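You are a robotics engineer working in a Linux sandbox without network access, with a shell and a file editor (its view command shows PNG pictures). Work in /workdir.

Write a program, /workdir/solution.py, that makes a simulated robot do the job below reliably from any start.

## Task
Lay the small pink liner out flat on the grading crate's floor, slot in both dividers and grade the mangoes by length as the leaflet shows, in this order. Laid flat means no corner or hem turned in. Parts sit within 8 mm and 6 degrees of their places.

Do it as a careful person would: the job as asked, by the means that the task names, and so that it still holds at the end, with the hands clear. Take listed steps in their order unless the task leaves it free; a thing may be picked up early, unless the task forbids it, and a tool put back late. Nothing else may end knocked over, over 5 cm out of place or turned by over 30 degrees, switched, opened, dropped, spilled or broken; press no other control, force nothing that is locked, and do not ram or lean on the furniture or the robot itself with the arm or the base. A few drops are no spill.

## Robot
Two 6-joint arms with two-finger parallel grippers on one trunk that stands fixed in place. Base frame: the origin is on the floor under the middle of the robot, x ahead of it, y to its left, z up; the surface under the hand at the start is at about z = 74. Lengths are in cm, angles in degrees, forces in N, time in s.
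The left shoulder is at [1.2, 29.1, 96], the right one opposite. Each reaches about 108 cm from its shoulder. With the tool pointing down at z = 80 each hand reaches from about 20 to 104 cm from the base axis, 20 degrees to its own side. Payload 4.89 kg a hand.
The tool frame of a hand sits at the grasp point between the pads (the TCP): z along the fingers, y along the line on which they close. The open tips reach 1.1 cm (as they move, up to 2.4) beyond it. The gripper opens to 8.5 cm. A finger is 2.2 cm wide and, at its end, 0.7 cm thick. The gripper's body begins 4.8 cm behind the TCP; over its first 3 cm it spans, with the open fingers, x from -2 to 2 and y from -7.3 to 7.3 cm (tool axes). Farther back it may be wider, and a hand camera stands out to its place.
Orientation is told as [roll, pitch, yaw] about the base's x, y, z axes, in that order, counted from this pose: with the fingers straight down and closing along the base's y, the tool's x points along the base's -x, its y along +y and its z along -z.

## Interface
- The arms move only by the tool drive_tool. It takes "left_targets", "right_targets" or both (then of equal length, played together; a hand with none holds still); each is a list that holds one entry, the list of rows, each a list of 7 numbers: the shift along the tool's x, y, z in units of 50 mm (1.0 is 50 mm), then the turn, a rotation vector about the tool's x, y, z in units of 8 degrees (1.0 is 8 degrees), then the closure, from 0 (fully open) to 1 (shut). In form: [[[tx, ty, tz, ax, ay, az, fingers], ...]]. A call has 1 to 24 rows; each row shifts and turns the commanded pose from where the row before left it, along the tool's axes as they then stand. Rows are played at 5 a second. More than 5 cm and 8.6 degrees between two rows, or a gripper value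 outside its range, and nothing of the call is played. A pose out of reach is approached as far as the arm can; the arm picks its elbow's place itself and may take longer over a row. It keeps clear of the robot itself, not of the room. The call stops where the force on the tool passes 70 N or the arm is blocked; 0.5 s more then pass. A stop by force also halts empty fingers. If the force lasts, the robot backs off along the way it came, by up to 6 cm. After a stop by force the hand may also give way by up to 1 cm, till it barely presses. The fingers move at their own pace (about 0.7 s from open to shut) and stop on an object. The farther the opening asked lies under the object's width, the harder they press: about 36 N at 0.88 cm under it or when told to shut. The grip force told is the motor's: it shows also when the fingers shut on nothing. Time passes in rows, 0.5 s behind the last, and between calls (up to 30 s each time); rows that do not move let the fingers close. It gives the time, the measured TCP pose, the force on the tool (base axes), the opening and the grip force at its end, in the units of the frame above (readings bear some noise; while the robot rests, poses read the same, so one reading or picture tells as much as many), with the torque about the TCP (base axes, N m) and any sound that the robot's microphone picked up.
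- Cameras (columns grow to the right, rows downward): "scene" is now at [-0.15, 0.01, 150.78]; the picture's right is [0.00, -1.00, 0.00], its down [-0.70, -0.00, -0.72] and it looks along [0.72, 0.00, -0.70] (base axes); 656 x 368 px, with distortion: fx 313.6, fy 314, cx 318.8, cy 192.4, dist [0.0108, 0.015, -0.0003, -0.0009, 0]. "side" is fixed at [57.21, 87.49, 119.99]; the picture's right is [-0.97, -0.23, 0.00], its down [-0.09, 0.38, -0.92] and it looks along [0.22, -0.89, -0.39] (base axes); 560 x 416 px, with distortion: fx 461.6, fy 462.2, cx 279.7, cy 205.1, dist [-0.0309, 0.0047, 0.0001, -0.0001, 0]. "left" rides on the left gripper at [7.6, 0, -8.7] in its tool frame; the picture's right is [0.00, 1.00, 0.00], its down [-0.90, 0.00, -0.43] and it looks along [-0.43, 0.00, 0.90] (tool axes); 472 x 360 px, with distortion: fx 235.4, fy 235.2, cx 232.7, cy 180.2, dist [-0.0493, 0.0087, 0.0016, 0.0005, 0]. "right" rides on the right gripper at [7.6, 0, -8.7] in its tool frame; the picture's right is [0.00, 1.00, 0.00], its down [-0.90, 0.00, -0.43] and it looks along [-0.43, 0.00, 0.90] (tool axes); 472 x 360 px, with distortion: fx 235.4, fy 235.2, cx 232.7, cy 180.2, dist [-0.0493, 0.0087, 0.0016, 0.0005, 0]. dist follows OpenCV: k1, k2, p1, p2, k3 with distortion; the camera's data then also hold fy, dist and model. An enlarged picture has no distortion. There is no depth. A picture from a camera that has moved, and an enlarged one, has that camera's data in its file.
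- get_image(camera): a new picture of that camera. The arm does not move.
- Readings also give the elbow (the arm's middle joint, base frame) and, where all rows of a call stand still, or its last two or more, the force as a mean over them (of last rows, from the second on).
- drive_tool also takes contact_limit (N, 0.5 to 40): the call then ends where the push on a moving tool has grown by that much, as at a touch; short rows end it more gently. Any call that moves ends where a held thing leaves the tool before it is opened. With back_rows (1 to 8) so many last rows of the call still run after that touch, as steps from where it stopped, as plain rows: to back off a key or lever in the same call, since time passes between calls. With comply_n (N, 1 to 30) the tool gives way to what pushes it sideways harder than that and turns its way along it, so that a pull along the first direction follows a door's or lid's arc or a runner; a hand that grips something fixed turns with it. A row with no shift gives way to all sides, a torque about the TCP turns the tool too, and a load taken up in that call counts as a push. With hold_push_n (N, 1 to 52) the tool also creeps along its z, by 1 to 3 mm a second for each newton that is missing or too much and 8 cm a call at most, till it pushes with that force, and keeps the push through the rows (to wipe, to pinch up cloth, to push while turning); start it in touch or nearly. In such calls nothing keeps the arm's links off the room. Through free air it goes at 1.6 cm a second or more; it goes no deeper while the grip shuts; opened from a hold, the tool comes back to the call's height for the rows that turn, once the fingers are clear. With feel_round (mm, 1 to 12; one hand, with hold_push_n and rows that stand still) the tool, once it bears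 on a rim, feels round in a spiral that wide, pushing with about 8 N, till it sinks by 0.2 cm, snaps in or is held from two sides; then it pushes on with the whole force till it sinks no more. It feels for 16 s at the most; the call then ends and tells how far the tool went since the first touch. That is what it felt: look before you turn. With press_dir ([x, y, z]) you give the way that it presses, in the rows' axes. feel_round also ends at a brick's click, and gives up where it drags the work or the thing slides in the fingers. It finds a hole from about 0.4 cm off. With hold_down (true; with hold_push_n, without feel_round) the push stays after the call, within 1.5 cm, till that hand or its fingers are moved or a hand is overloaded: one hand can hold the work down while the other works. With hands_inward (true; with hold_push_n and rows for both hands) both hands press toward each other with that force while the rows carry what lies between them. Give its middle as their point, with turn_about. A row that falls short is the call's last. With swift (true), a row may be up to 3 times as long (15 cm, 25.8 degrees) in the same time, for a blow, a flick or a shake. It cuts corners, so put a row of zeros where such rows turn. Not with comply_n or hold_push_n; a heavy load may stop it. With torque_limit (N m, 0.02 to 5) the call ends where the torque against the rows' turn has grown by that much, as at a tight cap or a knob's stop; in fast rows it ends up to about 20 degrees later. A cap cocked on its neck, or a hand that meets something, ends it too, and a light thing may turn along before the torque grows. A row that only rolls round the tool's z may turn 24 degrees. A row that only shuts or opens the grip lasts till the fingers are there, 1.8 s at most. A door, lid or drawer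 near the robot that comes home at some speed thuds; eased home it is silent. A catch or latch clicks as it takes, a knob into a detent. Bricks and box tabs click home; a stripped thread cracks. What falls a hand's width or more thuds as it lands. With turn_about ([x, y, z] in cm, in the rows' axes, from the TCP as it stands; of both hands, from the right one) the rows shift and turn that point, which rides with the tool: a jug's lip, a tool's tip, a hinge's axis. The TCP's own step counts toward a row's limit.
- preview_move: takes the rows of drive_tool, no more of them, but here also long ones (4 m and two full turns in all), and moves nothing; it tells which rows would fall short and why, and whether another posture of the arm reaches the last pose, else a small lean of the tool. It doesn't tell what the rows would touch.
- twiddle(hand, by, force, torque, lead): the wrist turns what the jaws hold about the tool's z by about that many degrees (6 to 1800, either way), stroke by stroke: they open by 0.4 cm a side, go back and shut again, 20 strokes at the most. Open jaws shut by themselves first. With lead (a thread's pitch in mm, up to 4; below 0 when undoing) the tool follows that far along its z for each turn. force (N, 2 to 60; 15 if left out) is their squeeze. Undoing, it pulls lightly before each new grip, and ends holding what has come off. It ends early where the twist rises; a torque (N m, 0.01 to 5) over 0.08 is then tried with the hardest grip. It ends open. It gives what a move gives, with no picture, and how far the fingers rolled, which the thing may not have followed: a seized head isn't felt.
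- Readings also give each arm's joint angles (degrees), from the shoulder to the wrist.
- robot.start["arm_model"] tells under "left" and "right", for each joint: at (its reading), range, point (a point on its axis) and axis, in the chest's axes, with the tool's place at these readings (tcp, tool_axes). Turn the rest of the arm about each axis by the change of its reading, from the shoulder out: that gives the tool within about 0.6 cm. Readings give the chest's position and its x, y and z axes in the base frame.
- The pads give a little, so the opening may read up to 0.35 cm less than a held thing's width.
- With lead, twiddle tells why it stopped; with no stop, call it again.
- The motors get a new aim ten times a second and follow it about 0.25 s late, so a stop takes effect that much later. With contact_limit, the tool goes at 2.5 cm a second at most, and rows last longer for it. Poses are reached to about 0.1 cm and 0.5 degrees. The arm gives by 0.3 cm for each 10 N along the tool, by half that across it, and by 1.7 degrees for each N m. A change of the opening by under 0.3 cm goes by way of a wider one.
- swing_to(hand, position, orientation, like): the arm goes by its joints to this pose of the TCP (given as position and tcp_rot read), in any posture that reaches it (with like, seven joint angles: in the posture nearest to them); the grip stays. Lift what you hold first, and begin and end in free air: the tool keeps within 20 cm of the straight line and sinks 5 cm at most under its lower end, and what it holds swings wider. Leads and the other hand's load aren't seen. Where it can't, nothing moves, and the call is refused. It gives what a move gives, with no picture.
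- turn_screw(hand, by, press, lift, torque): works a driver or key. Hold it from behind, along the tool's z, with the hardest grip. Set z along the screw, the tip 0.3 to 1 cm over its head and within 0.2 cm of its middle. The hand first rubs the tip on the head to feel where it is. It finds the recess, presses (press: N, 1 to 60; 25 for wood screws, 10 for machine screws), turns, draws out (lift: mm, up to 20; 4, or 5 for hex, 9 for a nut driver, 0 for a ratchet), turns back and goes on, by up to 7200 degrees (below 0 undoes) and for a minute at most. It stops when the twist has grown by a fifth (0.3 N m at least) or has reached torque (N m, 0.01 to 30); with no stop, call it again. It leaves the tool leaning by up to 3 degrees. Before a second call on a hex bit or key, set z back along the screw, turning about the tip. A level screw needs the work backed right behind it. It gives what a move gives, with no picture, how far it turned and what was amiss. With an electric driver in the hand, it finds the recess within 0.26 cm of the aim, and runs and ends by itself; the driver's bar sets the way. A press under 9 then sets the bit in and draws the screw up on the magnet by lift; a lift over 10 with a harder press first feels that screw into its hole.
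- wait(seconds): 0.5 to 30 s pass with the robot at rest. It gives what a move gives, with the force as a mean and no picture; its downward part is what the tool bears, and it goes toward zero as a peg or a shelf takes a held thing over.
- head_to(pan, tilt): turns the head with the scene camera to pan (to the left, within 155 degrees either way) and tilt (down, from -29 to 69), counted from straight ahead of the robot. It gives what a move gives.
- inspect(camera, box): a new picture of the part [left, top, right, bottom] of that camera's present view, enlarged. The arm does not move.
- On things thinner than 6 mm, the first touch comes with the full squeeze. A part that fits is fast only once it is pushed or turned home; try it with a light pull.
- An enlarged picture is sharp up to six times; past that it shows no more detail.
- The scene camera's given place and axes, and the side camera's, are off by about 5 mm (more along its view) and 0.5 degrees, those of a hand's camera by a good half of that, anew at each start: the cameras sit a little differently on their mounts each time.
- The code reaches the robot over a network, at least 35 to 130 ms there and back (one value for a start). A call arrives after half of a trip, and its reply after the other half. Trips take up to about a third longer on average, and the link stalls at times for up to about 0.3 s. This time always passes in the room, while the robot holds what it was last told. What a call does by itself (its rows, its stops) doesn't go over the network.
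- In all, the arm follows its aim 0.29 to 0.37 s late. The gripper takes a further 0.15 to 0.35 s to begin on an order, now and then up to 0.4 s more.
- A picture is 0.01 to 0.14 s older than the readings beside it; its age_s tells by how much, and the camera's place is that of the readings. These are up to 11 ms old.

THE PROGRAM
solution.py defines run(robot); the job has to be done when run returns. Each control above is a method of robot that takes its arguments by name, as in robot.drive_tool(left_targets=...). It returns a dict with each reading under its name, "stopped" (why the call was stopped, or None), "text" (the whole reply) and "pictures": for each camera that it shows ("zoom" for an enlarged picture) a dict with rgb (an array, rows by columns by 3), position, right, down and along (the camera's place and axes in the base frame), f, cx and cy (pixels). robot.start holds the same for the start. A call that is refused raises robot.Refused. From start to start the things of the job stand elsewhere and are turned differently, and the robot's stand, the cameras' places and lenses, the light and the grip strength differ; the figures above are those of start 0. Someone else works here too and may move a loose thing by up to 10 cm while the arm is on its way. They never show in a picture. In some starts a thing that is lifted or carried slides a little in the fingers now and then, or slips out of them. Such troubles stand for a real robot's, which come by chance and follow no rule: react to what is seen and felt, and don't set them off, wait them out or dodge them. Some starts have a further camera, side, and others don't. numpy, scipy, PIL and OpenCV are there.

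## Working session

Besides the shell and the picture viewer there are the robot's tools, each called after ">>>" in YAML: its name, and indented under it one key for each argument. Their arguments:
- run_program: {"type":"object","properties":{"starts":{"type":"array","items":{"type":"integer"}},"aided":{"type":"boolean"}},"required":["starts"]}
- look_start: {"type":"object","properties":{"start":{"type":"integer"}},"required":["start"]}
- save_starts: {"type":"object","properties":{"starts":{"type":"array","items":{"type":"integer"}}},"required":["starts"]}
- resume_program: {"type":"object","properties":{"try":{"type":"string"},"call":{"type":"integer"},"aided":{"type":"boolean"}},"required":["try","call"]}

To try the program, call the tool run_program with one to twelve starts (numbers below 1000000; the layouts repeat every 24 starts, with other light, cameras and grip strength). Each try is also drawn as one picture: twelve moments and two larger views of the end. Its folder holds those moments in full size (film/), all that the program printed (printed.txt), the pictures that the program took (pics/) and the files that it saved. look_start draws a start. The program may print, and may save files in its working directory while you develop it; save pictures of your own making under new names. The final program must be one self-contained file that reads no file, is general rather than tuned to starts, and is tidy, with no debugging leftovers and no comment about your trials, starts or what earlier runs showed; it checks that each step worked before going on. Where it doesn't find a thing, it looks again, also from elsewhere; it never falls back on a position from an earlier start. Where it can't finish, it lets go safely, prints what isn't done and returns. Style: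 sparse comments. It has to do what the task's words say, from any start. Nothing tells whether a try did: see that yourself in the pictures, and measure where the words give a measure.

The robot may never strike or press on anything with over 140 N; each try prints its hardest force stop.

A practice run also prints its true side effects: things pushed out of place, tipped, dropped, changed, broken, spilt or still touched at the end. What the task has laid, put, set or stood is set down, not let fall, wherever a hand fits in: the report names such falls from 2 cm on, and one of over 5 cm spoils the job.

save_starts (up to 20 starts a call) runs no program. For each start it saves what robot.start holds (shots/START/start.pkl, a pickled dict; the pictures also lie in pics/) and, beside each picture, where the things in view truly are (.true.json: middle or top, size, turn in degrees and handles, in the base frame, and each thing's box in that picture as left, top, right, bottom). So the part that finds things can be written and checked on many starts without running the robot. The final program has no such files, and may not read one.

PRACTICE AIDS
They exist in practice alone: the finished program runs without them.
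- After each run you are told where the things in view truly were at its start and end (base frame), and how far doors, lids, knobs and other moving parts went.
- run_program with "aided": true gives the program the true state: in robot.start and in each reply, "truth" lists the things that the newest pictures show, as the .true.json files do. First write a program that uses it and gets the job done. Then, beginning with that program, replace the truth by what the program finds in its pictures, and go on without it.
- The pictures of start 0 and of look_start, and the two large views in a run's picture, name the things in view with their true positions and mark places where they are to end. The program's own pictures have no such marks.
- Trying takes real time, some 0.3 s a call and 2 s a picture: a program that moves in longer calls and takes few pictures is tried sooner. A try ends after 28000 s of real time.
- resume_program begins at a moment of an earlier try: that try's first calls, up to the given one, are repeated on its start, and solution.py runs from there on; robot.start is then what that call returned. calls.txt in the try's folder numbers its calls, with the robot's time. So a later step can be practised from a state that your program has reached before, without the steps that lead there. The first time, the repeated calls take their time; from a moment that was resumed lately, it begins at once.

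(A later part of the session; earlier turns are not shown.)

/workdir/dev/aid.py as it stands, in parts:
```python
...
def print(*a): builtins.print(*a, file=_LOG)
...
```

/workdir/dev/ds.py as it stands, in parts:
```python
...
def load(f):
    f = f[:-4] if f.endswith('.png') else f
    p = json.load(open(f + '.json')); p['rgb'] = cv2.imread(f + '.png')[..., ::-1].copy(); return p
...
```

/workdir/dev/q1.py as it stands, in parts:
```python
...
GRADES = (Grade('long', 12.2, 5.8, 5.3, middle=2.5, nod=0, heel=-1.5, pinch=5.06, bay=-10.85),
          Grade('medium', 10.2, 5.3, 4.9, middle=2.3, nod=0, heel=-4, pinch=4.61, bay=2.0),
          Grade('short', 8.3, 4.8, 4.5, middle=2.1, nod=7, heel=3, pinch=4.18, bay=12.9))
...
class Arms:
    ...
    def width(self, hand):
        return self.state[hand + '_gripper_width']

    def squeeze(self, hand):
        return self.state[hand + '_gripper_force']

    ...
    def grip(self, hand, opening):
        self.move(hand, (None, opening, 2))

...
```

>>> run_program:
  starts: [200,211,204,207]
  aided: true

```text
start 200: the program ran to its end; ended at 1135 s after 628 calls; force stops 0; side effects: none; picture: runs/054_start200/film.png
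truly, at the start (base frame, cm): small pink liner middle [80.0, 30.5, 74.1], its own corners [[63.9, 19.5, 74.0], [96.9, 20.7, 74.0], [96.1, 41.5, 74.0], [63.1, 40.4, 74.0]], 100% lying open; grading crate's floor top [79.0, -13.0, 74.8], turned -90.0 degrees; crate divider middle [81.1, 16.8, 79.1], turned -5.0 degrees; crate divider middle [80.8, 13.2, 79.1], turned -5.0 degrees; long netted mango middle [68.9, -40.2, 76.5], turned 4.0 degrees; long netted mango middle [94.1, -49.7, 76.5], turned -179.0 degrees; long netted mango middle [80.4, -60.4, 76.5], turned -1.0 degrees; medium netted mango middle [84.7, -39.1, 76.3], turned -173.0 degrees; medium netted mango middle [67.5, -49.1, 76.3], turned 7.0 degrees; medium netted mango middle [94.9, -62.1, 76.3], turned 28.0 degrees; short netted mango middle [96.3, -41.1, 76.1], turned -5.0 degrees; short netted mango middle [81.0, -51.5, 76.1], turned -167.0 degrees; short netted mango middle [67.0, -58.7, 76.1], turned 167.0 degrees; grading crate middle [79.0, -13.0, 79.5], turned -90.0 degrees; divider holder middle [80.9, 15.0, 75.1], turned -5.0 degrees
truly, at the end (base frame, cm): small pink liner middle [78.8, -12.8, 75.0], its own corners [[67.9, 3.4, 75.1], [68.8, -29.6, 74.8], [89.8, -29.0, 74.8], [88.7, 3.9, 76.4]], 100% lying open; grading crate's floor top [79.1, -12.9, 74.8], turned -90.0 degrees; crate divider middle [79.2, -9.0, 79.5], turned 0.0 degrees; crate divider middle [79.1, -20.8, 79.5], turned 0.0 degrees; long netted mango middle [68.9, -40.2, 76.5], turned 4.0 degrees; long netted mango middle [71.1, -2.6, 77.3], turned -90.0 degrees; long netted mango middle [80.4, -60.4, 76.5], turned -1.0 degrees; medium netted mango middle [84.7, -39.1, 76.3], turned -173.0 degrees; medium netted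 mango middle [79.3, -14.8, 77.1], turned -91.0 degrees; medium netted mango middle [94.9, -62.1, 76.3], turned 28.0 degrees; short netted mango middle [96.3, -41.1, 76.1], turned -5.0 degrees; short netted mango middle [81.0, -51.5, 76.1], turned -167.0 degrees; short netted mango middle [67.0, -58.7, 76.1], turned 167.0 degrees; grading crate middle [79.1, -12.9, 79.5], turned -90.0 degrees; grading leaflet middle [114.4, -16.6, 87.3], turned -94.0 degrees; divider holder middle [80.9, 15.0, 75.1], turned -5.0 degrees

start 211: the program ran to its end; ended at 383 s after 189 calls; force stops 0; side effects: grade long1 broken; picture: runs/054_start211/film.png
truly, at the start (base frame, cm): small pink liner middle [80.0, 30.5, 74.1], its own corners [[63.9, 19.5, 74.0], [96.9, 20.6, 74.0], [96.1, 41.5, 74.0], [63.2, 40.4, 74.0]], 100% lying open; grading crate's floor top [79.0, -13.0, 74.8], turned -90.0 degrees; crate divider middle [74.5, 17.0, 79.1], turned -3.0 degrees; crate divider middle [74.3, 13.4, 79.1], turned -3.0 degrees; long netted mango middle [69.7, -40.2, 76.5], turned 2.0 degrees; long netted mango middle [94.5, -49.4, 76.5], turned 176.0 degrees; long netted mango middle [80.1, -59.7, 76.5], turned 2.0 degrees; medium netted mango middle [84.4, -38.9, 76.3], turned -174.0 degrees; medium netted mango middle [69.1, -48.4, 76.3], turned -6.0 degrees; medium netted mango middle [97.1, -58.9, 76.3], turned 22.0 degrees; short netted mango middle [102.4, -39.4, 76.1], turned -5.0 degrees; short netted mango middle [81.1, -50.6, 76.1], turned 173.0 degrees; short netted mango middle [67.3, -59.5, 76.1], turned 178.0 degrees; divider holder middle [74.4, 15.2, 75.1], turned -3.0 degrees; grading crate middle [79.0, -13.0, 79.5], turned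 -90.0 degrees
truly, at the end (base frame, cm): small pink liner middle [78.9, -13.4, 74.9], its own corners [[68.6, 3.2, 74.8], [68.2, -29.8, 74.8], [89.2, -30.0, 74.8], [89.4, 3.0, 74.8]], 100% lying open; grading crate's floor top [79.0, -13.5, 74.8], turned -90.0 degrees; crate divider middle [79.2, -9.5, 79.5], turned 0.0 degrees; crate divider middle [79.0, -21.4, 79.5], turned 0.0 degrees; long netted mango middle [69.7, -40.2, 76.5], turned 2.0 degrees; long netted mango middle [77.6, -3.0, 77.3], turned -62.0 degrees; long netted mango middle [80.1, -59.7, 76.5], turned 2.0 degrees; medium netted mango middle [84.4, -38.9, 76.3], turned -174.0 degrees; medium netted mango middle [79.2, -15.0, 77.1], turned -91.0 degrees; medium netted mango middle [97.1, -58.9, 76.3], turned 22.0 degrees; short netted mango middle [102.4, -39.4, 76.1], turned -5.0 degrees; short netted mango middle [81.1, -50.6, 76.1], turned 173.0 degrees; short netted mango middle [67.3, -59.5, 76.1], turned 178.0 degrees; grading crate middle [79.0, -13.5, 79.5], turned -90.0 degrees; divider holder middle [74.4, 15.2, 75.1], turned -3.0 degrees; grading leaflet middle [114.0, -9.9, 87.3], turned -81.0 degrees

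start 204: the program ran to its end; ended at 317 s after 143 calls; force stops 0; side effects: grade long1 broken; grade medium1 broken; picture: runs/054_start204/film.png
truly, at the start (base frame, cm): small pink liner middle [80.0, 35.5, 74.1], its own corners [[63.9, 24.5, 74.0], [96.8, 25.7, 74.0], [96.1, 46.5, 74.0], [63.1, 45.4, 74.0]], 100% lying open; grading crate's floor top [79.0, -8.0, 74.8], turned -90.0 degrees; crate divider middle [88.7, 21.0, 79.1], turned -12.0 degrees; crate divider middle [88.0, 17.5, 79.1], turned -12.0 degrees; long netted mango middle [70.7, -33.4, 76.5], turned 6.0 degrees; long netted mango middle [93.3, -44.1, 76.5], turned 177.0 degrees; long netted mango middle [80.7, -53.8, 76.5], turned -19.0 degrees; medium netted mango middle [84.3, -35.1, 76.3], turned -178.0 degrees; medium netted mango middle [68.2, -44.1, 76.3], turned 2.0 degrees; medium netted mango middle [98.0, -53.1, 76.3], turned 12.0 degrees; short netted mango middle [97.0, -33.3, 76.1], turned 1.0 degrees; short netted mango middle [80.4, -43.9, 76.1], turned 174.0 degrees; short netted mango middle [68.1, -57.4, 76.1], turned -180.0 degrees; grading crate middle [79.0, -8.0, 79.5], turned -90.0 degrees
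truly, at the end (base frame, cm): small pink liner middle [79.2, -7.8, 75.0], its own corners [[68.5, 8.5, 74.8], [68.9, -24.5, 74.8], [89.9, -24.2, 74.8], [89.3, 8.7, 76.6]], 100% lying open; grading crate's floor top [79.0, -8.0, 74.8], turned -90.0 degrees; crate divider middle [78.9, -4.2, 79.5], turned 0.0 degrees; crate divider middle [78.9, -15.9, 79.5], turned 0.0 degrees; long netted mango middle [70.7, -33.4, 76.5], turned 6.0 degrees; long netted mango middle [76.9, 2.7, 77.3], turned -124.0 degrees; long netted mango middle [80.7, -53.8, 76.5], turned -19.0 degrees; medium netted mango middle [84.3, -35.1, 76.3], turned -178.0 degrees; medium netted mango middle [78.5, -10.1, 77.1], turned -91.0 degrees; medium netted mango middle [98.0, -53.1, 76.3], turned 12.0 degrees; short netted mango middle [97.0, -33.3, 76.1], turned 1.0 degrees; short netted mango middle [80.4, -43.9, 76.1], turned 174.0 degrees; short netted mango middle [68.1, -57.4, 76.1], turned -180.0 degrees; grading crate middle [79.0, -8.0, 79.5], turned -90.0 degrees; divider holder middle [88.3, 19.2, 75.1], turned -11.0 degrees; grading leaflet middle [112.6, -10.7, 87.3], turned -90.0 degrees

start 207: the program ran to its end; ended at 928 s after 513 calls; force stops 0; side effects: none; picture: runs/054_start207/film.png
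truly, at the start (base frame, cm): small pink liner middle [80.0, 40.5, 74.1], its own corners [[63.9, 29.5, 74.0], [96.9, 30.6, 74.0], [96.1, 51.5, 74.0], [63.2, 50.4, 74.0]], 100% lying open; grading crate's floor top [79.0, -3.0, 74.8], turned -90.0 degrees; crate divider middle [87.9, 25.7, 79.1], turned -8.0 degrees; crate divider middle [87.4, 22.2, 79.1], turned -8.0 degrees; long netted mango middle [67.8, -28.4, 76.5], turned 4.0 degrees; long netted mango middle [93.8, -39.2, 76.5], turned 178.0 degrees; long netted mango middle [80.9, -52.2, 76.5], turned -4.0 degrees; medium netted mango middle [81.8, -29.2, 76.3], turned 164.0 degrees; medium netted mango middle [68.6, -37.1, 76.3], turned -9.0 degrees; medium netted mango middle [95.7, -49.1, 76.3], turned -18.0 degrees; short netted mango middle [98.2, -28.4, 76.1], turned 2.0 degrees; short netted mango middle [81.6, -39.6, 76.1], turned -180.0 degrees; short netted mango middle [66.9, -47.0, 76.1], turned 168.0 degrees; grading crate middle [79.0, -3.0, 79.5], turned -90.0 degrees
truly, at the end (base frame, cm): small pink liner middle [77.7, -2.3, 74.9], its own corners [[66.7, 13.5, 74.8], [68.3, -19.4, 74.9], [89.2, -18.1, 74.8], [87.1, 14.8, 74.8]], 100% lying open; grading crate's floor top [78.6, -2.6, 74.8], turned -90.0 degrees; crate divider middle [78.4, 1.3, 79.5], turned 0.0 degrees; crate divider middle [78.5, -10.5, 79.5], turned 0.0 degrees; long netted mango middle [67.8, -28.4, 76.5], turned 4.0 degrees; long netted mango middle [82.9, 7.9, 77.3], turned -91.0 degrees; long netted mango middle [80.9, -52.2, 76.5], turned -4.0 degrees; medium netted mango middle [81.8, -29.2, 76.3], turned 164.0 degrees; medium netted mango middle [71.1, -5.2, 77.1], turned -89.0 degrees; medium netted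 mango middle [95.7, -49.1, 76.3], turned -18.0 degrees; short netted mango middle [98.2, -28.4, 76.1], turned 2.0 degrees; short netted mango middle [81.6, -39.6, 76.1], turned -180.0 degrees; short netted mango middle [66.9, -47.0, 76.1], turned 168.0 degrees; grading crate middle [78.6, -2.6, 79.5], turned -90.0 degrees; divider holder middle [87.6, 23.8, 75.1], turned -8.0 degrees; grading leaflet middle [114.2, -15.4, 87.3], turned -92.0 degrees
```

```bash
cd /workdir; wc -l runs/054*/log.txt; tail -n 6 runs/054_start211/log.txt runs/054_start204/log.txt | cut -c1-170; tail -n 3 runs/054_start207/log.txt | cut -c1-170
cat > dev/t_rel.py <<'E'
import sys,glob,pickle,numpy as np
D=[]
for a in sys.argv[1:]:
    for f in sorted(glob.glob('runs/%s_*/data.pkl'%a)): D+=pickle.load(open(f,'rb'))
R=[d for d in D if d['bad']]; D=[d for d in D if not d['bad']]
print(len(D),'flips',sum(d['tilt']>8 for d in D),'| resets',len(R),'ok',sum(d['tilt']<=8 for d in R))
for d in D: d['groll']=int(np.round(np.degrees(np.arcsin(d['G'][1,2]))/10))*10
for k in ('grade','roll','pitch','dz','open','groll','stop','wait','out','step'):
    print(k,' | '.join('%s: %d/%d dy %.2f sd %.2f'%(v,sum(d['tilt']>8 for d in S),len(S),np.mean([d['d'][1] for d in S]),np.std([d['d'][1] for d in S])) for v in sorted({d[k] for d in D}) for S in [[d for d in D if d[k]==v]]))
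for d in D:
    if d['tilt']>8: print(d['grade'],*(d[k] for k in ('roll','pitch','dz','open','groll','tilt')),d['d'].round(1),'row %.1f left %.2f'%(d['row'],d['left']),d['F'],d['stop'],d['miss'].round(2))
E
python3 dev/t_rel.py 054
```

```text
   64 runs/054_start200/log.txt
    2 runs/054_start204/log.txt
   47 runs/054_start207/log.txt
    8 runs/054_start211/log.txt
  121 total
==> runs/054_start211/log.txt <==
medium True {'roll': -15, 'pitch': -2, 'dz': -0.1, 'open': 0.2, 'wait': 1, 'out': 1.5, 'step': 0.5} 6 [-0.2 -0.1  0. ]
medium False {'roll': -3.0, 'pitch': -2.0, 'dz': 0.15, 'open': 0.2, 'wait': 1, 'out': 1.5, 'step': 0.5} 8 [ 0.2 -0.1  0. ]
medium False {'roll': -3.0, 'pitch': -2.0, 'dz': 0.15, 'open': 0.5, 'wait': 1, 'out': 1.5, 'step': 0.5} 15 [ 0.5 -0.9  0. ]
medium True {'roll': -15, 'pitch': -2, 'dz': -0.1, 'open': 0.5, 'wait': 1, 'out': 1.5, 'step': 0.5} 7 [-0.1  0.2  0. ]
medium False {'roll': 3.0, 'pitch': 4.0, 'dz': 0.15, 'open': 0.5, 'wait': 1, 'out': 1.5, 'step': 0.5} 7 [0.1 0.1 0. ]
lost

==> runs/054_start204/log.txt <==
lost
lost
long False {'roll': -3.0, 'pitch': -2.0, 'dz': -0.1, 'open': 0.5, 'wait': 1, 'out': 1.5, 'step': 0.5} 5 [-0.  -0.1  0. ]
medium False {'roll': 3.0, 'pitch': -2.0, 'dz': 0.15, 'open': 0.5, 'wait': 1, 'out': 1.5, 'step': 0.5} 17 [ 0.2 -0.4  0. ]
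stuck
79 flips 13 | resets 36 ok 11
grade long: 6/35 dy -0.06 sd 0.19 | medium: 7/44 dy -0.11 sd 0.24
roll -3.0: 2/25 dy -0.13 sd 0.22 | 0.0: 5/30 dy -0.08 sd 0.19 | 3.0: 6/24 dy -0.05 sd 0.24
pitch -2.0: 5/31 dy -0.13 sd 0.25 | 1.0: 3/20 dy -0.05 sd 0.16 | 4.0: 5/28 dy -0.06 sd 0.21
dz -0.35: 2/24 dy -0.06 sd 0.16 | -0.1: 5/26 dy -0.06 sd 0.20 | 0.15: 6/29 dy -0.13 sd 0.27
open 0.2: 6/37 dy -0.08 sd 0.17 | 0.5: 7/42 dy -0.09 sd 0.25
groll -20: 4/12 dy -0.10 sd 0.20 | -10: 0/5 dy 0.05 sd 0.12 | 0: 3/17 dy -0.08 sd 0.30 | 10: 2/16 dy -0.05 sd 0.17 | 20: 4/29 dy -0.12 sd 0.20
stop False: 7/38 dy -0.10 sd 0.26 | True: 6/41 dy -0.07 sd 0.18
wait 1: 13/79 dy -0.09 sd 0.22
out 1.5: 13/79 dy -0.09 sd 0.22
step 0.5: 13/79 dy -0.09 sd 0.22
long 3.0 1.0 -0.35 0.2 20 14 [ 0.1 -0.5  0. ] row 4.0 left 0.40 [-0.1, -0.4, -0.2] True [-0.01  0.06  0.05]
long 0.0 -2.0 0.15 0.5 -20 15 [ 0.4 -0.6  0. ] row -7.5 left 0.15 [1.5, -0.4, 0.4] False [0.14 0.06 0.16]
medium 0.0 4.0 -0.1 0.2 20 16 [ 0.1 -0.6  0. ] row 7.7 left 0.17 [0.9, -0.1, 1.9] False [0.01 0.08 0.05]
medium 0.0 4.0 -0.1 0.2 -20 15 [-0.1 -0.1  0. ] row -7.5 left 0.21 [-1.0, 0.3, 1.0] True [-0.05  0.03  0.1 ]
medium 3.0 4.0 0.15 0.2 -20 17 [ 0.1 -0.3  0. ] row -4.0 left 0.16 [-0.4, -0.5, -0.8] False [-0.08  0.02  0.3 ]
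medium 0.0 -2.0 -0.1 0.2 10 17 [-0.1 -0.4  0. ] row 0.1 left 0.10 [-0.1, -0.6, 0.1] True [-0.02  0.04 -0.  ]
long 3.0 1.0 0.15 0.5 0 18 [ 0.1 -0.5  0.1] row 0.1 left 0.18 [-0.4, -1.0, -1.9] False [-0.1   0.16  0.19]
long 0.0 4.0 -0.1 0.5 10 14 [-0.3 -0.3  0. ] row -4.0 left 0.37 [-0.3, 1.1, -0.5] True [-0.08  0.11  0.25]
long 3.0 4.0 -0.1 0.5 20 9 [0.2 0.1 0. ] row 7.7 left 1.70 [0.5, 0.5, -2.1] True [-0.11  0.04  1.59]
long -3.0 1.0 -0.35 0.2 20 10 [-1.  -0.1  0.1] row 7.7 left 2.46 [-0.4, 0.2, -1.9] True [-0.2  -0.04  2.1 ]
medium 3.0 -2.0 0.15 0.5 -20 17 [ 0.2 -0.4  0. ] row -7.5 left 0.15 [-0.6, 0.3, -1.3] False [0.   0.1  0.27]
medium 3.0 -2.0 0.15 0.5 0 15 [ 0.4 -0.7  0. ] row -4.0 left 0.07 [-0.1, -0.3, -0.1] False [-0.02  0.04  0.09]
medium -3.0 -2.0 0.15 0.5 0 15 [ 0.5 -0.9  0. ] row 0.1 left 0.07 [0.4, -0.3, -0.8] False [ 0.06 -0.01  0.1 ]
```

View /workdir/runs/054_start204/film.png

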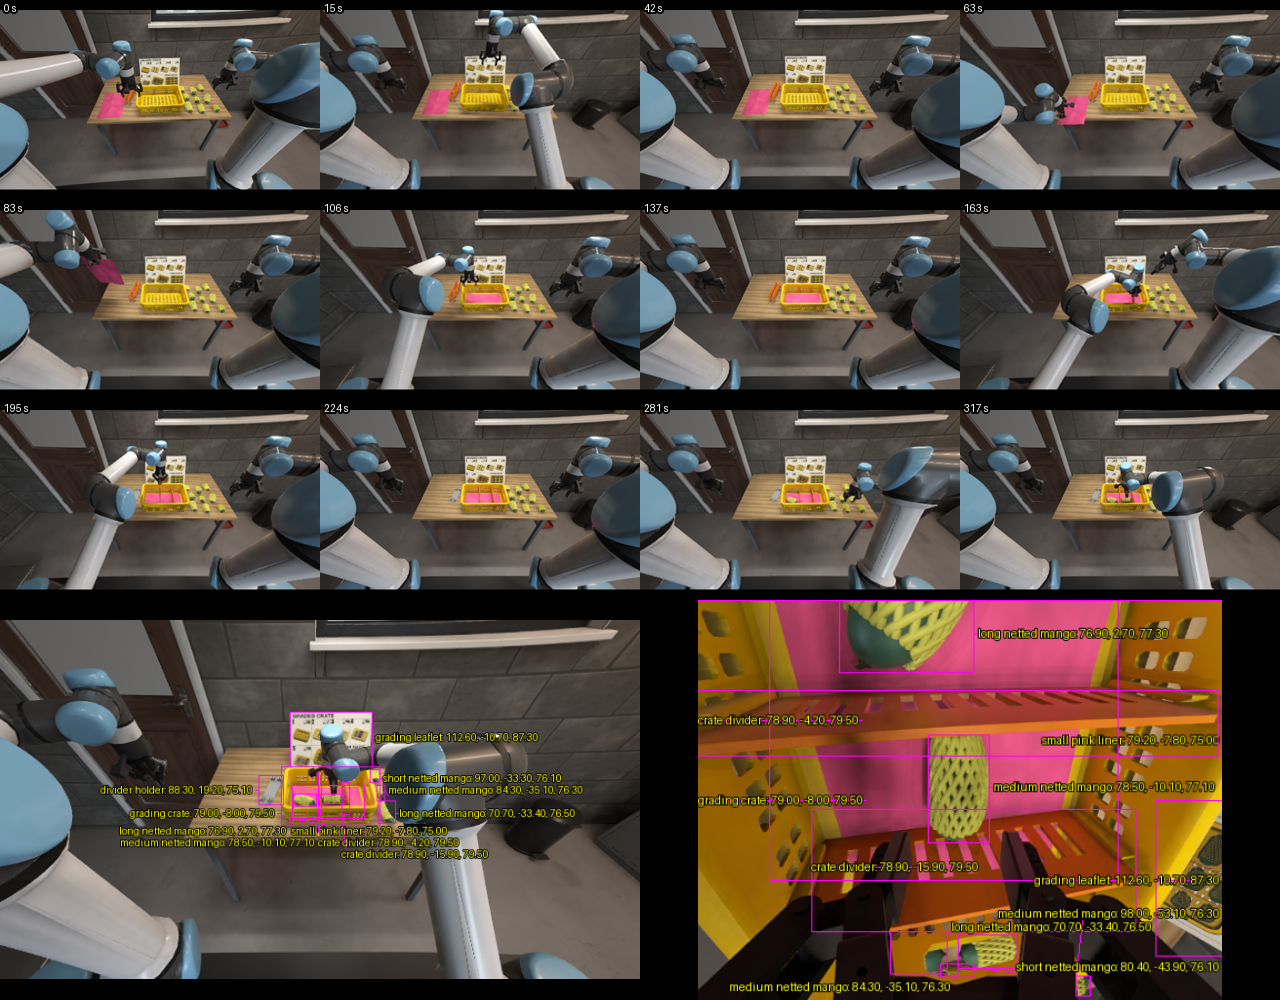

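```bash
cd /workdir; tail -n 42 runs/054_start204/calls.txt | tr '\n' ';'; echo; cat > dev/t_flip.py <<'E'
import re,glob,sys,numpy as np,pickle
rows=[]; spont=0; total=0
for r in sorted(sum((glob.glob('runs/%s_*'%a) for a in sys.argv[1:]),[])):
    lines=open(r+'/log.txt').read().split('\n'); last={}
    pat=r"(lon|med)<([-\d.]+) ([-\d.]+) ([-\d.]+)> e\[([-\d.]+) ([-\d.]+) ([-\d]+) t(\d+)\]"
    carried=None
    for i,l in enumerate(lines):
        m=re.search(r"CARRY (\w+) \(([-\d.]+) ([-\d.]+) ([\d.]+) ([-\d.]+)\) -> \(([-\d.]+) ([-\d.]+) ([\d.]+) ([-\d.]+)\)",l)
        if m: carried=(m[1][:3],float(m[4])); continue
        S=re.findall(pat,l)
        if not S: continue
        now={(s[0],round(float(s[2])/3.8)):s for s in S}
        for k,s in now.items():
            if k in last and not (carried and carried[1]>77):
                total+=1
                if (int(last[k][7])>8)!=(int(s[7])>8): spont+=1; print('changed',r[5:],k,last[k],s)
            elif k not in last and carried and k[1] in (-2,0,2):
                y=float(s[2])-{-2:-7.5,0:0.1,2:7.7}[k[1]]; rows.append((int(s[7])>8,s[0],float(s[1]),y,float(s[3]),r[5:8]))
        last={k:v for k,v in last.items() if k[0]!=S[0][0]}; last.update(now); carried=None
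print('untouched',total,'changed',spont)
for f in (False,True):
    for g in ('lon','med'):
        A=np.array([r[2:5] for r in rows if r[0]==f and r[1]==g]); print(f,g,len(A),A.mean(0).round(2),A.std(0).round(2)); 
        s=np.sort((0.5*A[:,0]-A[:,1]).round(2)); print('   ',s if f else s[-14:])
E
python3 dev/t_flip.py 034 046
```

```text
102 218.8 s get_image;103 222.7 s drive_tool;104 223.7 s drive_tool;105 223.8 s get_image;106 228.1 s drive_tool;107 228.1 s get_image;108 232.4 s drive_tool;109 234.4 s drive_tool;110 236.3 s drive_tool;111 241.6 s drive_tool;112 242.6 s drive_tool;113 248.1 s drive_tool;114 250.0 s drive_tool;115 251.4 s drive_tool;116 252.8 s drive_tool;117 258.3 s drive_tool;118 260.7 s drive_tool;119 260.8 s get_image;120 266.3 s drive_tool;121 268.7 s drive_tool;122 269.7 s drive_tool;123 271.4 s drive_tool;124 274.2 s drive_tool;125 276.1 s drive_tool;126 281.5 s drive_tool;127 281.5 s get_image;128 285.9 s drive_tool;129 288.4 s drive_tool;130 291.0 s drive_tool;131 293.0 s drive_tool;132 294.1 s drive_tool;133 298.9 s drive_tool;134 304.3 s drive_tool;135 306.2 s drive_tool;136 307.7 s drive_tool;137 309.1 s drive_tool;138 310.9 s drive_tool;139 311.0 s get_image;140 312.3 s drive_tool;141 313.9 s drive_tool;142 315.4 s drive_tool;143 317.2 s drive_tool;
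changed 034_start130 ('lon', 0) ('lon', '0.18', '-0.22', '0.4', '-0.1', '-0.1', '-0', '6') ('lon', '0.46', '-0.78', '-1.4', '0.0', '-0.1', '-2', '15')
changed 034_start130 ('med', 0) ('med', '-0.18', '-0.19', '-1.1', '-0.1', '-0.1', '-2', '6') ('med', '0.02', '-0.94', '-2.6', '0.0', '-0.1', '-2', '15')
changed 034_start138 ('med', 2) ('med', '-0.07', '7.74', '-1.1', '-0.0', '0.0', '1', '6') ('med', '0.19', '7.07', '-3.2', '0.1', '-0.0', '0', '14')
changed 046_start206 ('lon', -2) ('lon', '0.27', '-7.49', '0.9', '-0.0', '-0.1', '0', '5') ('lon', '0.59', '-8.23', '1.1', '0.0', '-0.1', '1', '17')
changed 046_start210 ('lon', -2) ('lon', '-0.00', '-7.49', '-0.8', '-0.1', '-0.0', '-1', '6') ('lon', '0.22', '-8.31', '-0.8', '-0.1', '0.1', '0', '17')
untouched 278 changed 5
False lon 63 [ 0.   -0.08 -0.1 ] [0.16 0.14 1.02]
    [0.16 0.19 0.22 0.22 0.24 0.28 0.29 0.29 0.33 0.35 0.35 0.41 0.44 0.53]
False med 59 [ 0.03 -0.1  -0.64] [0.21 0.14 1.34]
    [0.2  0.21 0.22 0.22 0.25 0.26 0.29 0.29 0.31 0.36 0.38 0.46 0.48 0.5 ]
True lon 6 [ 0.12 -0.2  -0.5 ] [0.21 0.27 1.17]
    [-0.21  0.04  0.07  0.26  0.5   0.9 ]
True med 10 [ 0.21 -0.34 -1.08] [0.2  0.34 1.68]
    [-0.49  0.03  0.08  0.5   0.52  0.7   0.72  0.74  0.82  0.86]
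```

```bash
cd /workdir; cat > solution.py <<'E'
def run(robot):
    s = robot.start
    print({k: s[k] for k in ('right_position', 'right_tcp_rot', 'right_gripper_width', 'right_gripper_force', 'right_force', 'stopped') if k in s})
E
```

```text
(no output)
```

>>> resume_program:
  try: "054_start204"
  call: 138
  aided: true

```text
start 204: the program ran to its end; ended at 311 s after 0 calls; force stops 0; side effects: grade long1 broken; grade medium1 broken; picture: runs/055_start204/film.png
truly, at the start (base frame, cm): small pink liner middle [80.0, 35.5, 74.1], its own corners [[63.9, 24.5, 74.0], [96.8, 25.7, 74.0], [96.1, 46.5, 74.0], [63.1, 45.4, 74.0]], 100% lying open; grading crate's floor top [79.0, -8.0, 74.8], turned -90.0 degrees; crate divider middle [88.7, 21.0, 79.1], turned -12.0 degrees; crate divider middle [88.0, 17.5, 79.1], turned -12.0 degrees; long netted mango middle [70.7, -33.4, 76.5], turned 6.0 degrees; long netted mango middle [93.3, -44.1, 76.5], turned 177.0 degrees; long netted mango middle [80.7, -53.8, 76.5], turned -19.0 degrees; medium netted mango middle [84.3, -35.1, 76.3], turned -178.0 degrees; medium netted mango middle [68.2, -44.1, 76.3], turned 2.0 degrees; medium netted mango middle [98.0, -53.1, 76.3], turned 12.0 degrees; short netted mango middle [97.0, -33.3, 76.1], turned 1.0 degrees; short netted mango middle [80.4, -43.9, 76.1], turned 174.0 degrees; short netted mango middle [68.1, -57.4, 76.1], turned -180.0 degrees; grading crate middle [79.0, -8.0, 79.5], turned -90.0 degrees
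truly, at the end (base frame, cm): small pink liner middle [79.2, -7.8, 75.0], its own corners [[68.5, 8.5, 74.8], [68.9, -24.5, 74.8], [89.9, -24.2, 74.8], [89.3, 8.7, 76.6]], 100% lying open; grading crate's floor top [79.0, -8.0, 74.8], turned -90.0 degrees; crate divider middle [78.9, -4.2, 79.5], turned 0.0 degrees; crate divider middle [78.9, -15.9, 79.5], turned 0.0 degrees; long netted mango middle [70.7, -33.4, 76.5], turned 6.0 degrees; long netted mango middle [76.9, 2.7, 77.3], turned -124.0 degrees; long netted mango middle [80.7, -53.8, 76.5], turned -19.0 degrees; medium netted mango middle [84.3, -35.1, 76.3], turned -178.0 degrees; medium netted mango middle [78.5, -10.1, 77.1], turned -91.0 degrees; medium netted mango middle [98.0, -53.1, 76.3], turned 12.0 degrees; short netted mango middle [97.0, -33.3, 76.1], turned 1.0 degrees; short netted mango middle [80.4, -43.9, 76.1], turned 174.0 degrees; short netted mango middle [68.1, -57.4, 76.1], turned -180.0 degrees; grading crate middle [79.0, -8.0, 79.5], turned -90.0 degrees; grading leaflet middle [112.6, -10.7, 87.3], turned -90.0 degrees; divider holder middle [88.3, 19.2, 75.1], turned -11.0 degrees
{'right_position': [79.25, -9.86, 88.08], 'right_tcp_rot': [-0.1, 0.0, -89.7], 'right_gripper_width': 5.8, 'right_gripper_force': 0.0, 'right_force': [0.5, 1.5, -0.3], 'stopped': None}
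```

>>> resume_program:
  try: "054_start204"
  call: 141
  aided: true

```text
start 204: the program ran to its end; ended at 314 s after 0 calls; force stops 0; side effects: grade long1 broken; grade medium1 broken; picture: runs/056_start204/film.png
truly, at the start (base frame, cm): small pink liner middle [80.0, 35.5, 74.1], its own corners [[63.9, 24.5, 74.0], [96.8, 25.7, 74.0], [96.1, 46.5, 74.0], [63.1, 45.4, 74.0]], 100% lying open; grading crate's floor top [79.0, -8.0, 74.8], turned -90.0 degrees; crate divider middle [88.7, 21.0, 79.1], turned -12.0 degrees; crate divider middle [88.0, 17.5, 79.1], turned -12.0 degrees; long netted mango middle [70.7, -33.4, 76.5], turned 6.0 degrees; long netted mango middle [93.3, -44.1, 76.5], turned 177.0 degrees; long netted mango middle [80.7, -53.8, 76.5], turned -19.0 degrees; medium netted mango middle [84.3, -35.1, 76.3], turned -178.0 degrees; medium netted mango middle [68.2, -44.1, 76.3], turned 2.0 degrees; medium netted mango middle [98.0, -53.1, 76.3], turned 12.0 degrees; short netted mango middle [97.0, -33.3, 76.1], turned 1.0 degrees; short netted mango middle [80.4, -43.9, 76.1], turned 174.0 degrees; short netted mango middle [68.1, -57.4, 76.1], turned -180.0 degrees; grading crate middle [79.0, -8.0, 79.5], turned -90.0 degrees
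truly, at the end (base frame, cm): small pink liner middle [79.2, -7.8, 75.0], its own corners [[68.5, 8.5, 74.8], [68.9, -24.5, 74.8], [89.9, -24.2, 74.8], [89.3, 8.7, 76.6]], 100% lying open; grading crate's floor top [79.0, -8.0, 74.8], turned -90.0 degrees; crate divider middle [78.9, -4.2, 79.5], turned 0.0 degrees; crate divider middle [78.9, -15.9, 79.5], turned 0.0 degrees; long netted mango middle [76.9, 2.7, 77.3], turned -124.0 degrees; long netted mango middle [80.7, -53.8, 76.5], turned -19.0 degrees; medium netted mango middle [84.3, -35.1, 76.3], turned -178.0 degrees; medium netted mango middle [78.5, -10.1, 77.1], turned -91.0 degrees; medium netted mango middle [98.0, -53.1, 76.3], turned 12.0 degrees; short netted mango middle [97.0, -33.3, 76.1], turned 1.0 degrees; short netted mango middle [80.4, -43.9, 76.1], turned 174.0 degrees; short netted mango middle [68.1, -57.4, 76.1], turned -180.0 degrees; grading crate middle [79.0, -8.0, 79.5], turned -90.0 degrees; divider holder middle [88.3, 19.2, 75.1], turned -11.0 degrees; grading leaflet middle [112.6, -10.7, 87.3], turned -90.0 degrees
{'right_position': [78.19, -9.72, 78.42], 'right_tcp_rot': [12.1, -5.7, -90.8], 'right_gripper_width': 5.8, 'right_gripper_force': 0.0, 'right_force': [0.4, 1.4, -0.2], 'stopped': None}
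```

```bash
cd /workdir; cat > dev/x8.py <<'E'


def run(robot):
    a = Arms(robot); h = 'right'; g = GRADES[1]
    def rep(tag): print(tag, a.state['time_s'], a.state[h + '_position'], a.width(h), a.squeeze(h), a.state.get('stopped'))
    rep('start'); a.grip(h, g.pinch); rep('pinch'); print(a.state['text'][-400:])
    for k in range(3):
        a.state = robot.wait(seconds=0.5); rep('wait')
    print([t for t in robot.get_image(camera=h)['truth'] if 'medium' in t['name']])
E
cat dev/q1.py dev/x8.py > solution.py; grep -h grip_softly runs/046_start*/log.txt | sed 's/.*(True, //' | tr -d "')" | awk '{print $4,$2,$5}' | tr -d , | sort -k1,1 -k3,3g | awk '{a[$1]=a[$1]" "$2"/"$3} END{for(k in a)print k":"a[k]}'
```

```text
4.61: 4.77/5.0 4.76/5.5 4.96/6.4 4.96/6.5 5.00/7.8 4.90/7.9 4.95/8.7 4.96/9.1 4.93/9.2 4.91/9.4 5.08/9.7 4.87/9.9 4.76/10.0 4.94/10.2 4.97/10.4 4.87/10.6 4.82/10.8 4.93/10.8 4.51/10.9 4.95/11.0 4.96/11.0 4.93/11.1 5.00/11.3 4.95/11.4 5.05/11.4 4.92/11.5 4.98/11.5 4.99/11.8 5.00/11.9 4.93/12.0 5.02/12.0 4.92/12.4 4.94/12.4 4.97/12.4 4.85/12.5 4.87/12.7 5.00/12.7 5.04/12.7 4.95/12.9 4.99/13.0 5.05/13.2 5.00/13.3 4.95/13.9 5.04/13.9 4.99/14.1 4.87/14.2 4.97/14.2 5.01/14.2 4.83/15.6
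5.06: 5.27/5.0 5.24/5.1 5.28/6.9 5.45/7.8 5.46/8.3 5.41/8.5 5.34/8.8 5.40/8.8 5.38/8.9 5.39/9.2 5.40/9.5 5.49/9.6 5.39/10.3 5.31/10.6 5.35/10.6 5.39/10.6 5.39/10.7 5.30/10.8 5.35/10.8 5.32/10.9 5.37/11.0 5.39/11.0 5.38/11.1 5.39/11.1 5.41/11.1 5.42/11.1 5.43/11.1 5.52/11.1 4.91/11.2 5.35/11.3 5.42/11.3 5.40/11.4 5.40/11.6 5.46/11.6 5.49/11.6 5.38/11.7 5.40/11.7 5.35/11.8 5.37/11.8 5.46/11.8 5.43/11.9 5.28/12.0 5.39/12.0 5.43/12.0 5.39/12.5 5.40/12.5 5.41/12.7 5.45/12.8 5.41/12.9 5.33/15.2 5.33/15.3
4.18: 4.38/5.2 4.42/5.3 4.42/5.5 4.41/5.7 4.31/5.8 4.40/5.9 4.39/6.2 4.41/6.5 4.39/6.7 4.40/6.7 4.42/6.8 4.39/6.9 4.38/7.0 4.52/7.5 4.44/7.9 4.69/7.9 4.59/8.3 4.47/8.8 4.49/8.8 4.47/8.9 4.49/8.9 4.47/9.3 4.51/9.3 4.47/9.4 4.49/9.7 4.50/9.7 4.64/9.7 4.63/9.9 4.54/10.5 4.61/10.7 4.62/10.9 4.42/11.0 4.46/11.2 4.56/11.2 4.56/11.3 4.44/11.6 4.57/11.6 4.49/11.8 4.53/11.9 4.40/12.2 4.61/12.3 4.52/12.7 4.60/13.0 4.45/13.3 4.59/13.8 4.56/14.0 4.57/14.0
```

>>> resume_program:
  try: "054_start204"
  call: 128
  aided: true

```text
start 204: the program ran to its end; ended at 292 s after 5 calls; force stops 0; side effects: grade long1 broken; grade medium1 broken; grade medium1 is still touched; picture: runs/057_start204/film.png
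truly, at the start (base frame, cm): small pink liner middle [80.0, 35.5, 74.1], its own corners [[63.9, 24.5, 74.0], [96.8, 25.7, 74.0], [96.1, 46.5, 74.0], [63.1, 45.4, 74.0]], 100% lying open; grading crate's floor top [79.0, -8.0, 74.8], turned -90.0 degrees; crate divider middle [88.7, 21.0, 79.1], turned -12.0 degrees; crate divider middle [88.0, 17.5, 79.1], turned -12.0 degrees; long netted mango middle [70.7, -33.4, 76.5], turned 6.0 degrees; long netted mango middle [93.3, -44.1, 76.5], turned 177.0 degrees; long netted mango middle [80.7, -53.8, 76.5], turned -19.0 degrees; medium netted mango middle [84.3, -35.1, 76.3], turned -178.0 degrees; medium netted mango middle [68.2, -44.1, 76.3], turned 2.0 degrees; medium netted mango middle [98.0, -53.1, 76.3], turned 12.0 degrees; short netted mango middle [97.0, -33.3, 76.1], turned 1.0 degrees; short netted mango middle [80.4, -43.9, 76.1], turned 174.0 degrees; short netted mango middle [68.1, -57.4, 76.1], turned -180.0 degrees; grading crate middle [79.0, -8.0, 79.5], turned -90.0 degrees
truly, at the end (base frame, cm): small pink liner middle [79.2, -7.8, 75.0], its own corners [[68.5, 8.5, 74.8], [68.9, -24.5, 74.8], [89.9, -24.2, 74.8], [89.3, 8.7, 76.6]], 100% lying open; grading crate's floor top [79.0, -8.0, 74.8], turned -90.0 degrees; crate divider middle [78.9, -4.2, 79.5], turned 0.0 degrees; crate divider middle [78.9, -15.9, 79.5], turned 0.0 degrees; long netted mango middle [70.7, -33.4, 76.5], turned 6.0 degrees; long netted mango middle [76.9, 2.7, 77.3], turned -124.0 degrees; long netted mango middle [80.7, -53.8, 76.5], turned -19.0 degrees; medium netted mango middle [84.3, -35.1, 76.3], turned -178.0 degrees; medium netted mango middle [68.2, -44.0, 76.3], turned 2.0 degrees; medium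 netted mango middle [98.0, -53.1, 76.3], turned 12.0 degrees; short netted mango middle [97.0, -33.3, 76.1], turned 1.0 degrees; short netted mango middle [80.4, -43.9, 76.1], turned 174.0 degrees; short netted mango middle [68.1, -57.4, 76.1], turned -180.0 degrees; grading crate middle [79.0, -8.0, 79.5], turned -90.0 degrees
start 285.9 [68.16, -44.0, 77.02] 6.24 0.0 None
pinch 288.4 [68.17, -44.01, 76.97] 4.67 0.0 stopped in row 2 (right hand): the held thing left the tool; the commanded pose is now the measured one

right_joint angles: [-14.3, 35.6, 0.0, 102.9, 138.5, 90.1, -16.4]
right_elbow: [30.05, -47.13, 130.63]
right joints allow a turn about the tool's z of: [190.0, -150.0]
chest position: [0.0, 0.01, 96.01]
chest axes: [[1.0, 0.0, 0.0], [0.0, 1.0, 0.0], [0.0, 0.0, 1.0]]
head pan, tilt: [-0.1, 44.9]
stopped in row 2 (right hand): the held thing left the tool; the commanded pose is now the measured one
wait 289.4 [68.17, -44.02, 76.97] 4.62 0.2 None
wait 290.5 [68.17, -44.02, 76.97] 4.62 0.4 None
wait 291.5 [68.17, -44.02, 76.97] 4.62 0.0 None
[{'name': 'medium netted mango', 'centre': [84.3, -35.1, 76.3], 'size': [10.2, 5.3, 4.9], 'yaw': -178.0, 'tilt': 6, 'foot_top_z': [73.3, 79.3]}, {'name': 'medium netted mango', 'centre': [68.2, -44.0, 76.3], 'size': [10.2, 5.3, 4.9], 'yaw': 2.0, 'tilt': 6, 'foot_top_z': [73.3, 79.3]}, {'name': 'medium netted mango', 'centre': [98.0, -53.1, 76.3], 'size': [10.2, 5.3, 4.9], 'yaw': 12.0, 'tilt': 6, 'foot_top_z': [73.3, 79.3]}]
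```

```bash
cd /workdir; ls dev | head -80; wc -l dev/q1.py dev/q2.py dev/q3.py; cat dev/build.sh; cat dev/x8.py
```

```text
aid.py
ba.py
base.py
build.sh
cal0_right.npy
dbg.py
dry.py
ds.py
e1.py
e2.py
e3.py
ed.py
exp.py
g.py
g2.py
g3.py
g4.py
jumps.py
lg.py
m.png
m2.png
mg.pkl
mont.py
mounts.pkl
p1.py
p2a.py
p2b.py
p3.py
pr.sh
q1.py
q2.py
q3.py
roll.pkl
score.py
shape.npy
sheet0.png
sheet1.png
sum.py
t_all.py
t_all2.py
t_bay.py
t_c.py
t_c2.py
t_cal.py
t_crate.py
t_div.py
t_dv.py
t_err.py
t_flip.py
t_grasp.py
t_grasp2.py
t_grasp3.py
t_grasp4.py
t_h.py
t_held.py
t_lin.py
t_lin2.py
t_look.py
t_m.py
t_mango.py
t_mango2.py
t_q.py
t_rel.py
t_roll0.py
t_roll1.py
t_roll2.py
t_sc.py
t_shape.py
t_shape2.py
t_shape3.py
t_tilt.py
t_x.py
tilt.pkl
tr.py
util.py
vt.py
which.py
x1.py
x2.py
x3.py
  514 dev/q1.py
  385 dev/q2.py
  359 dev/q3.py
 1258 total
#!/bin/bash
cd /workdir
if [ "$1" = final ]; then cat dev/q1.py dev/q2.py dev/q3.py > solution.py; else cat dev/q1.py dev/q2.py dev/q3.py dev/dbg.py $2 > solution.py; fi
python3 -m py_compile solution.py && wc -l solution.py


def run(robot):
    a = Arms(robot); h = 'right'; g = GRADES[1]
    def rep(tag): print(tag, a.state['time_s'], a.state[h + '_position'], a.width(h), a.squeeze(h), a.state.get('stopped'))
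    rep('start'); a.grip(h, g.pinch); rep('pinch'); print(a.state['text'][-400:])
    for k in range(3):
        a.state = robot.wait(seconds=0.5); rep('wait')
    print([t for t in robot.get_image(camera=h)['truth'] if 'medium' in t['name']])
```

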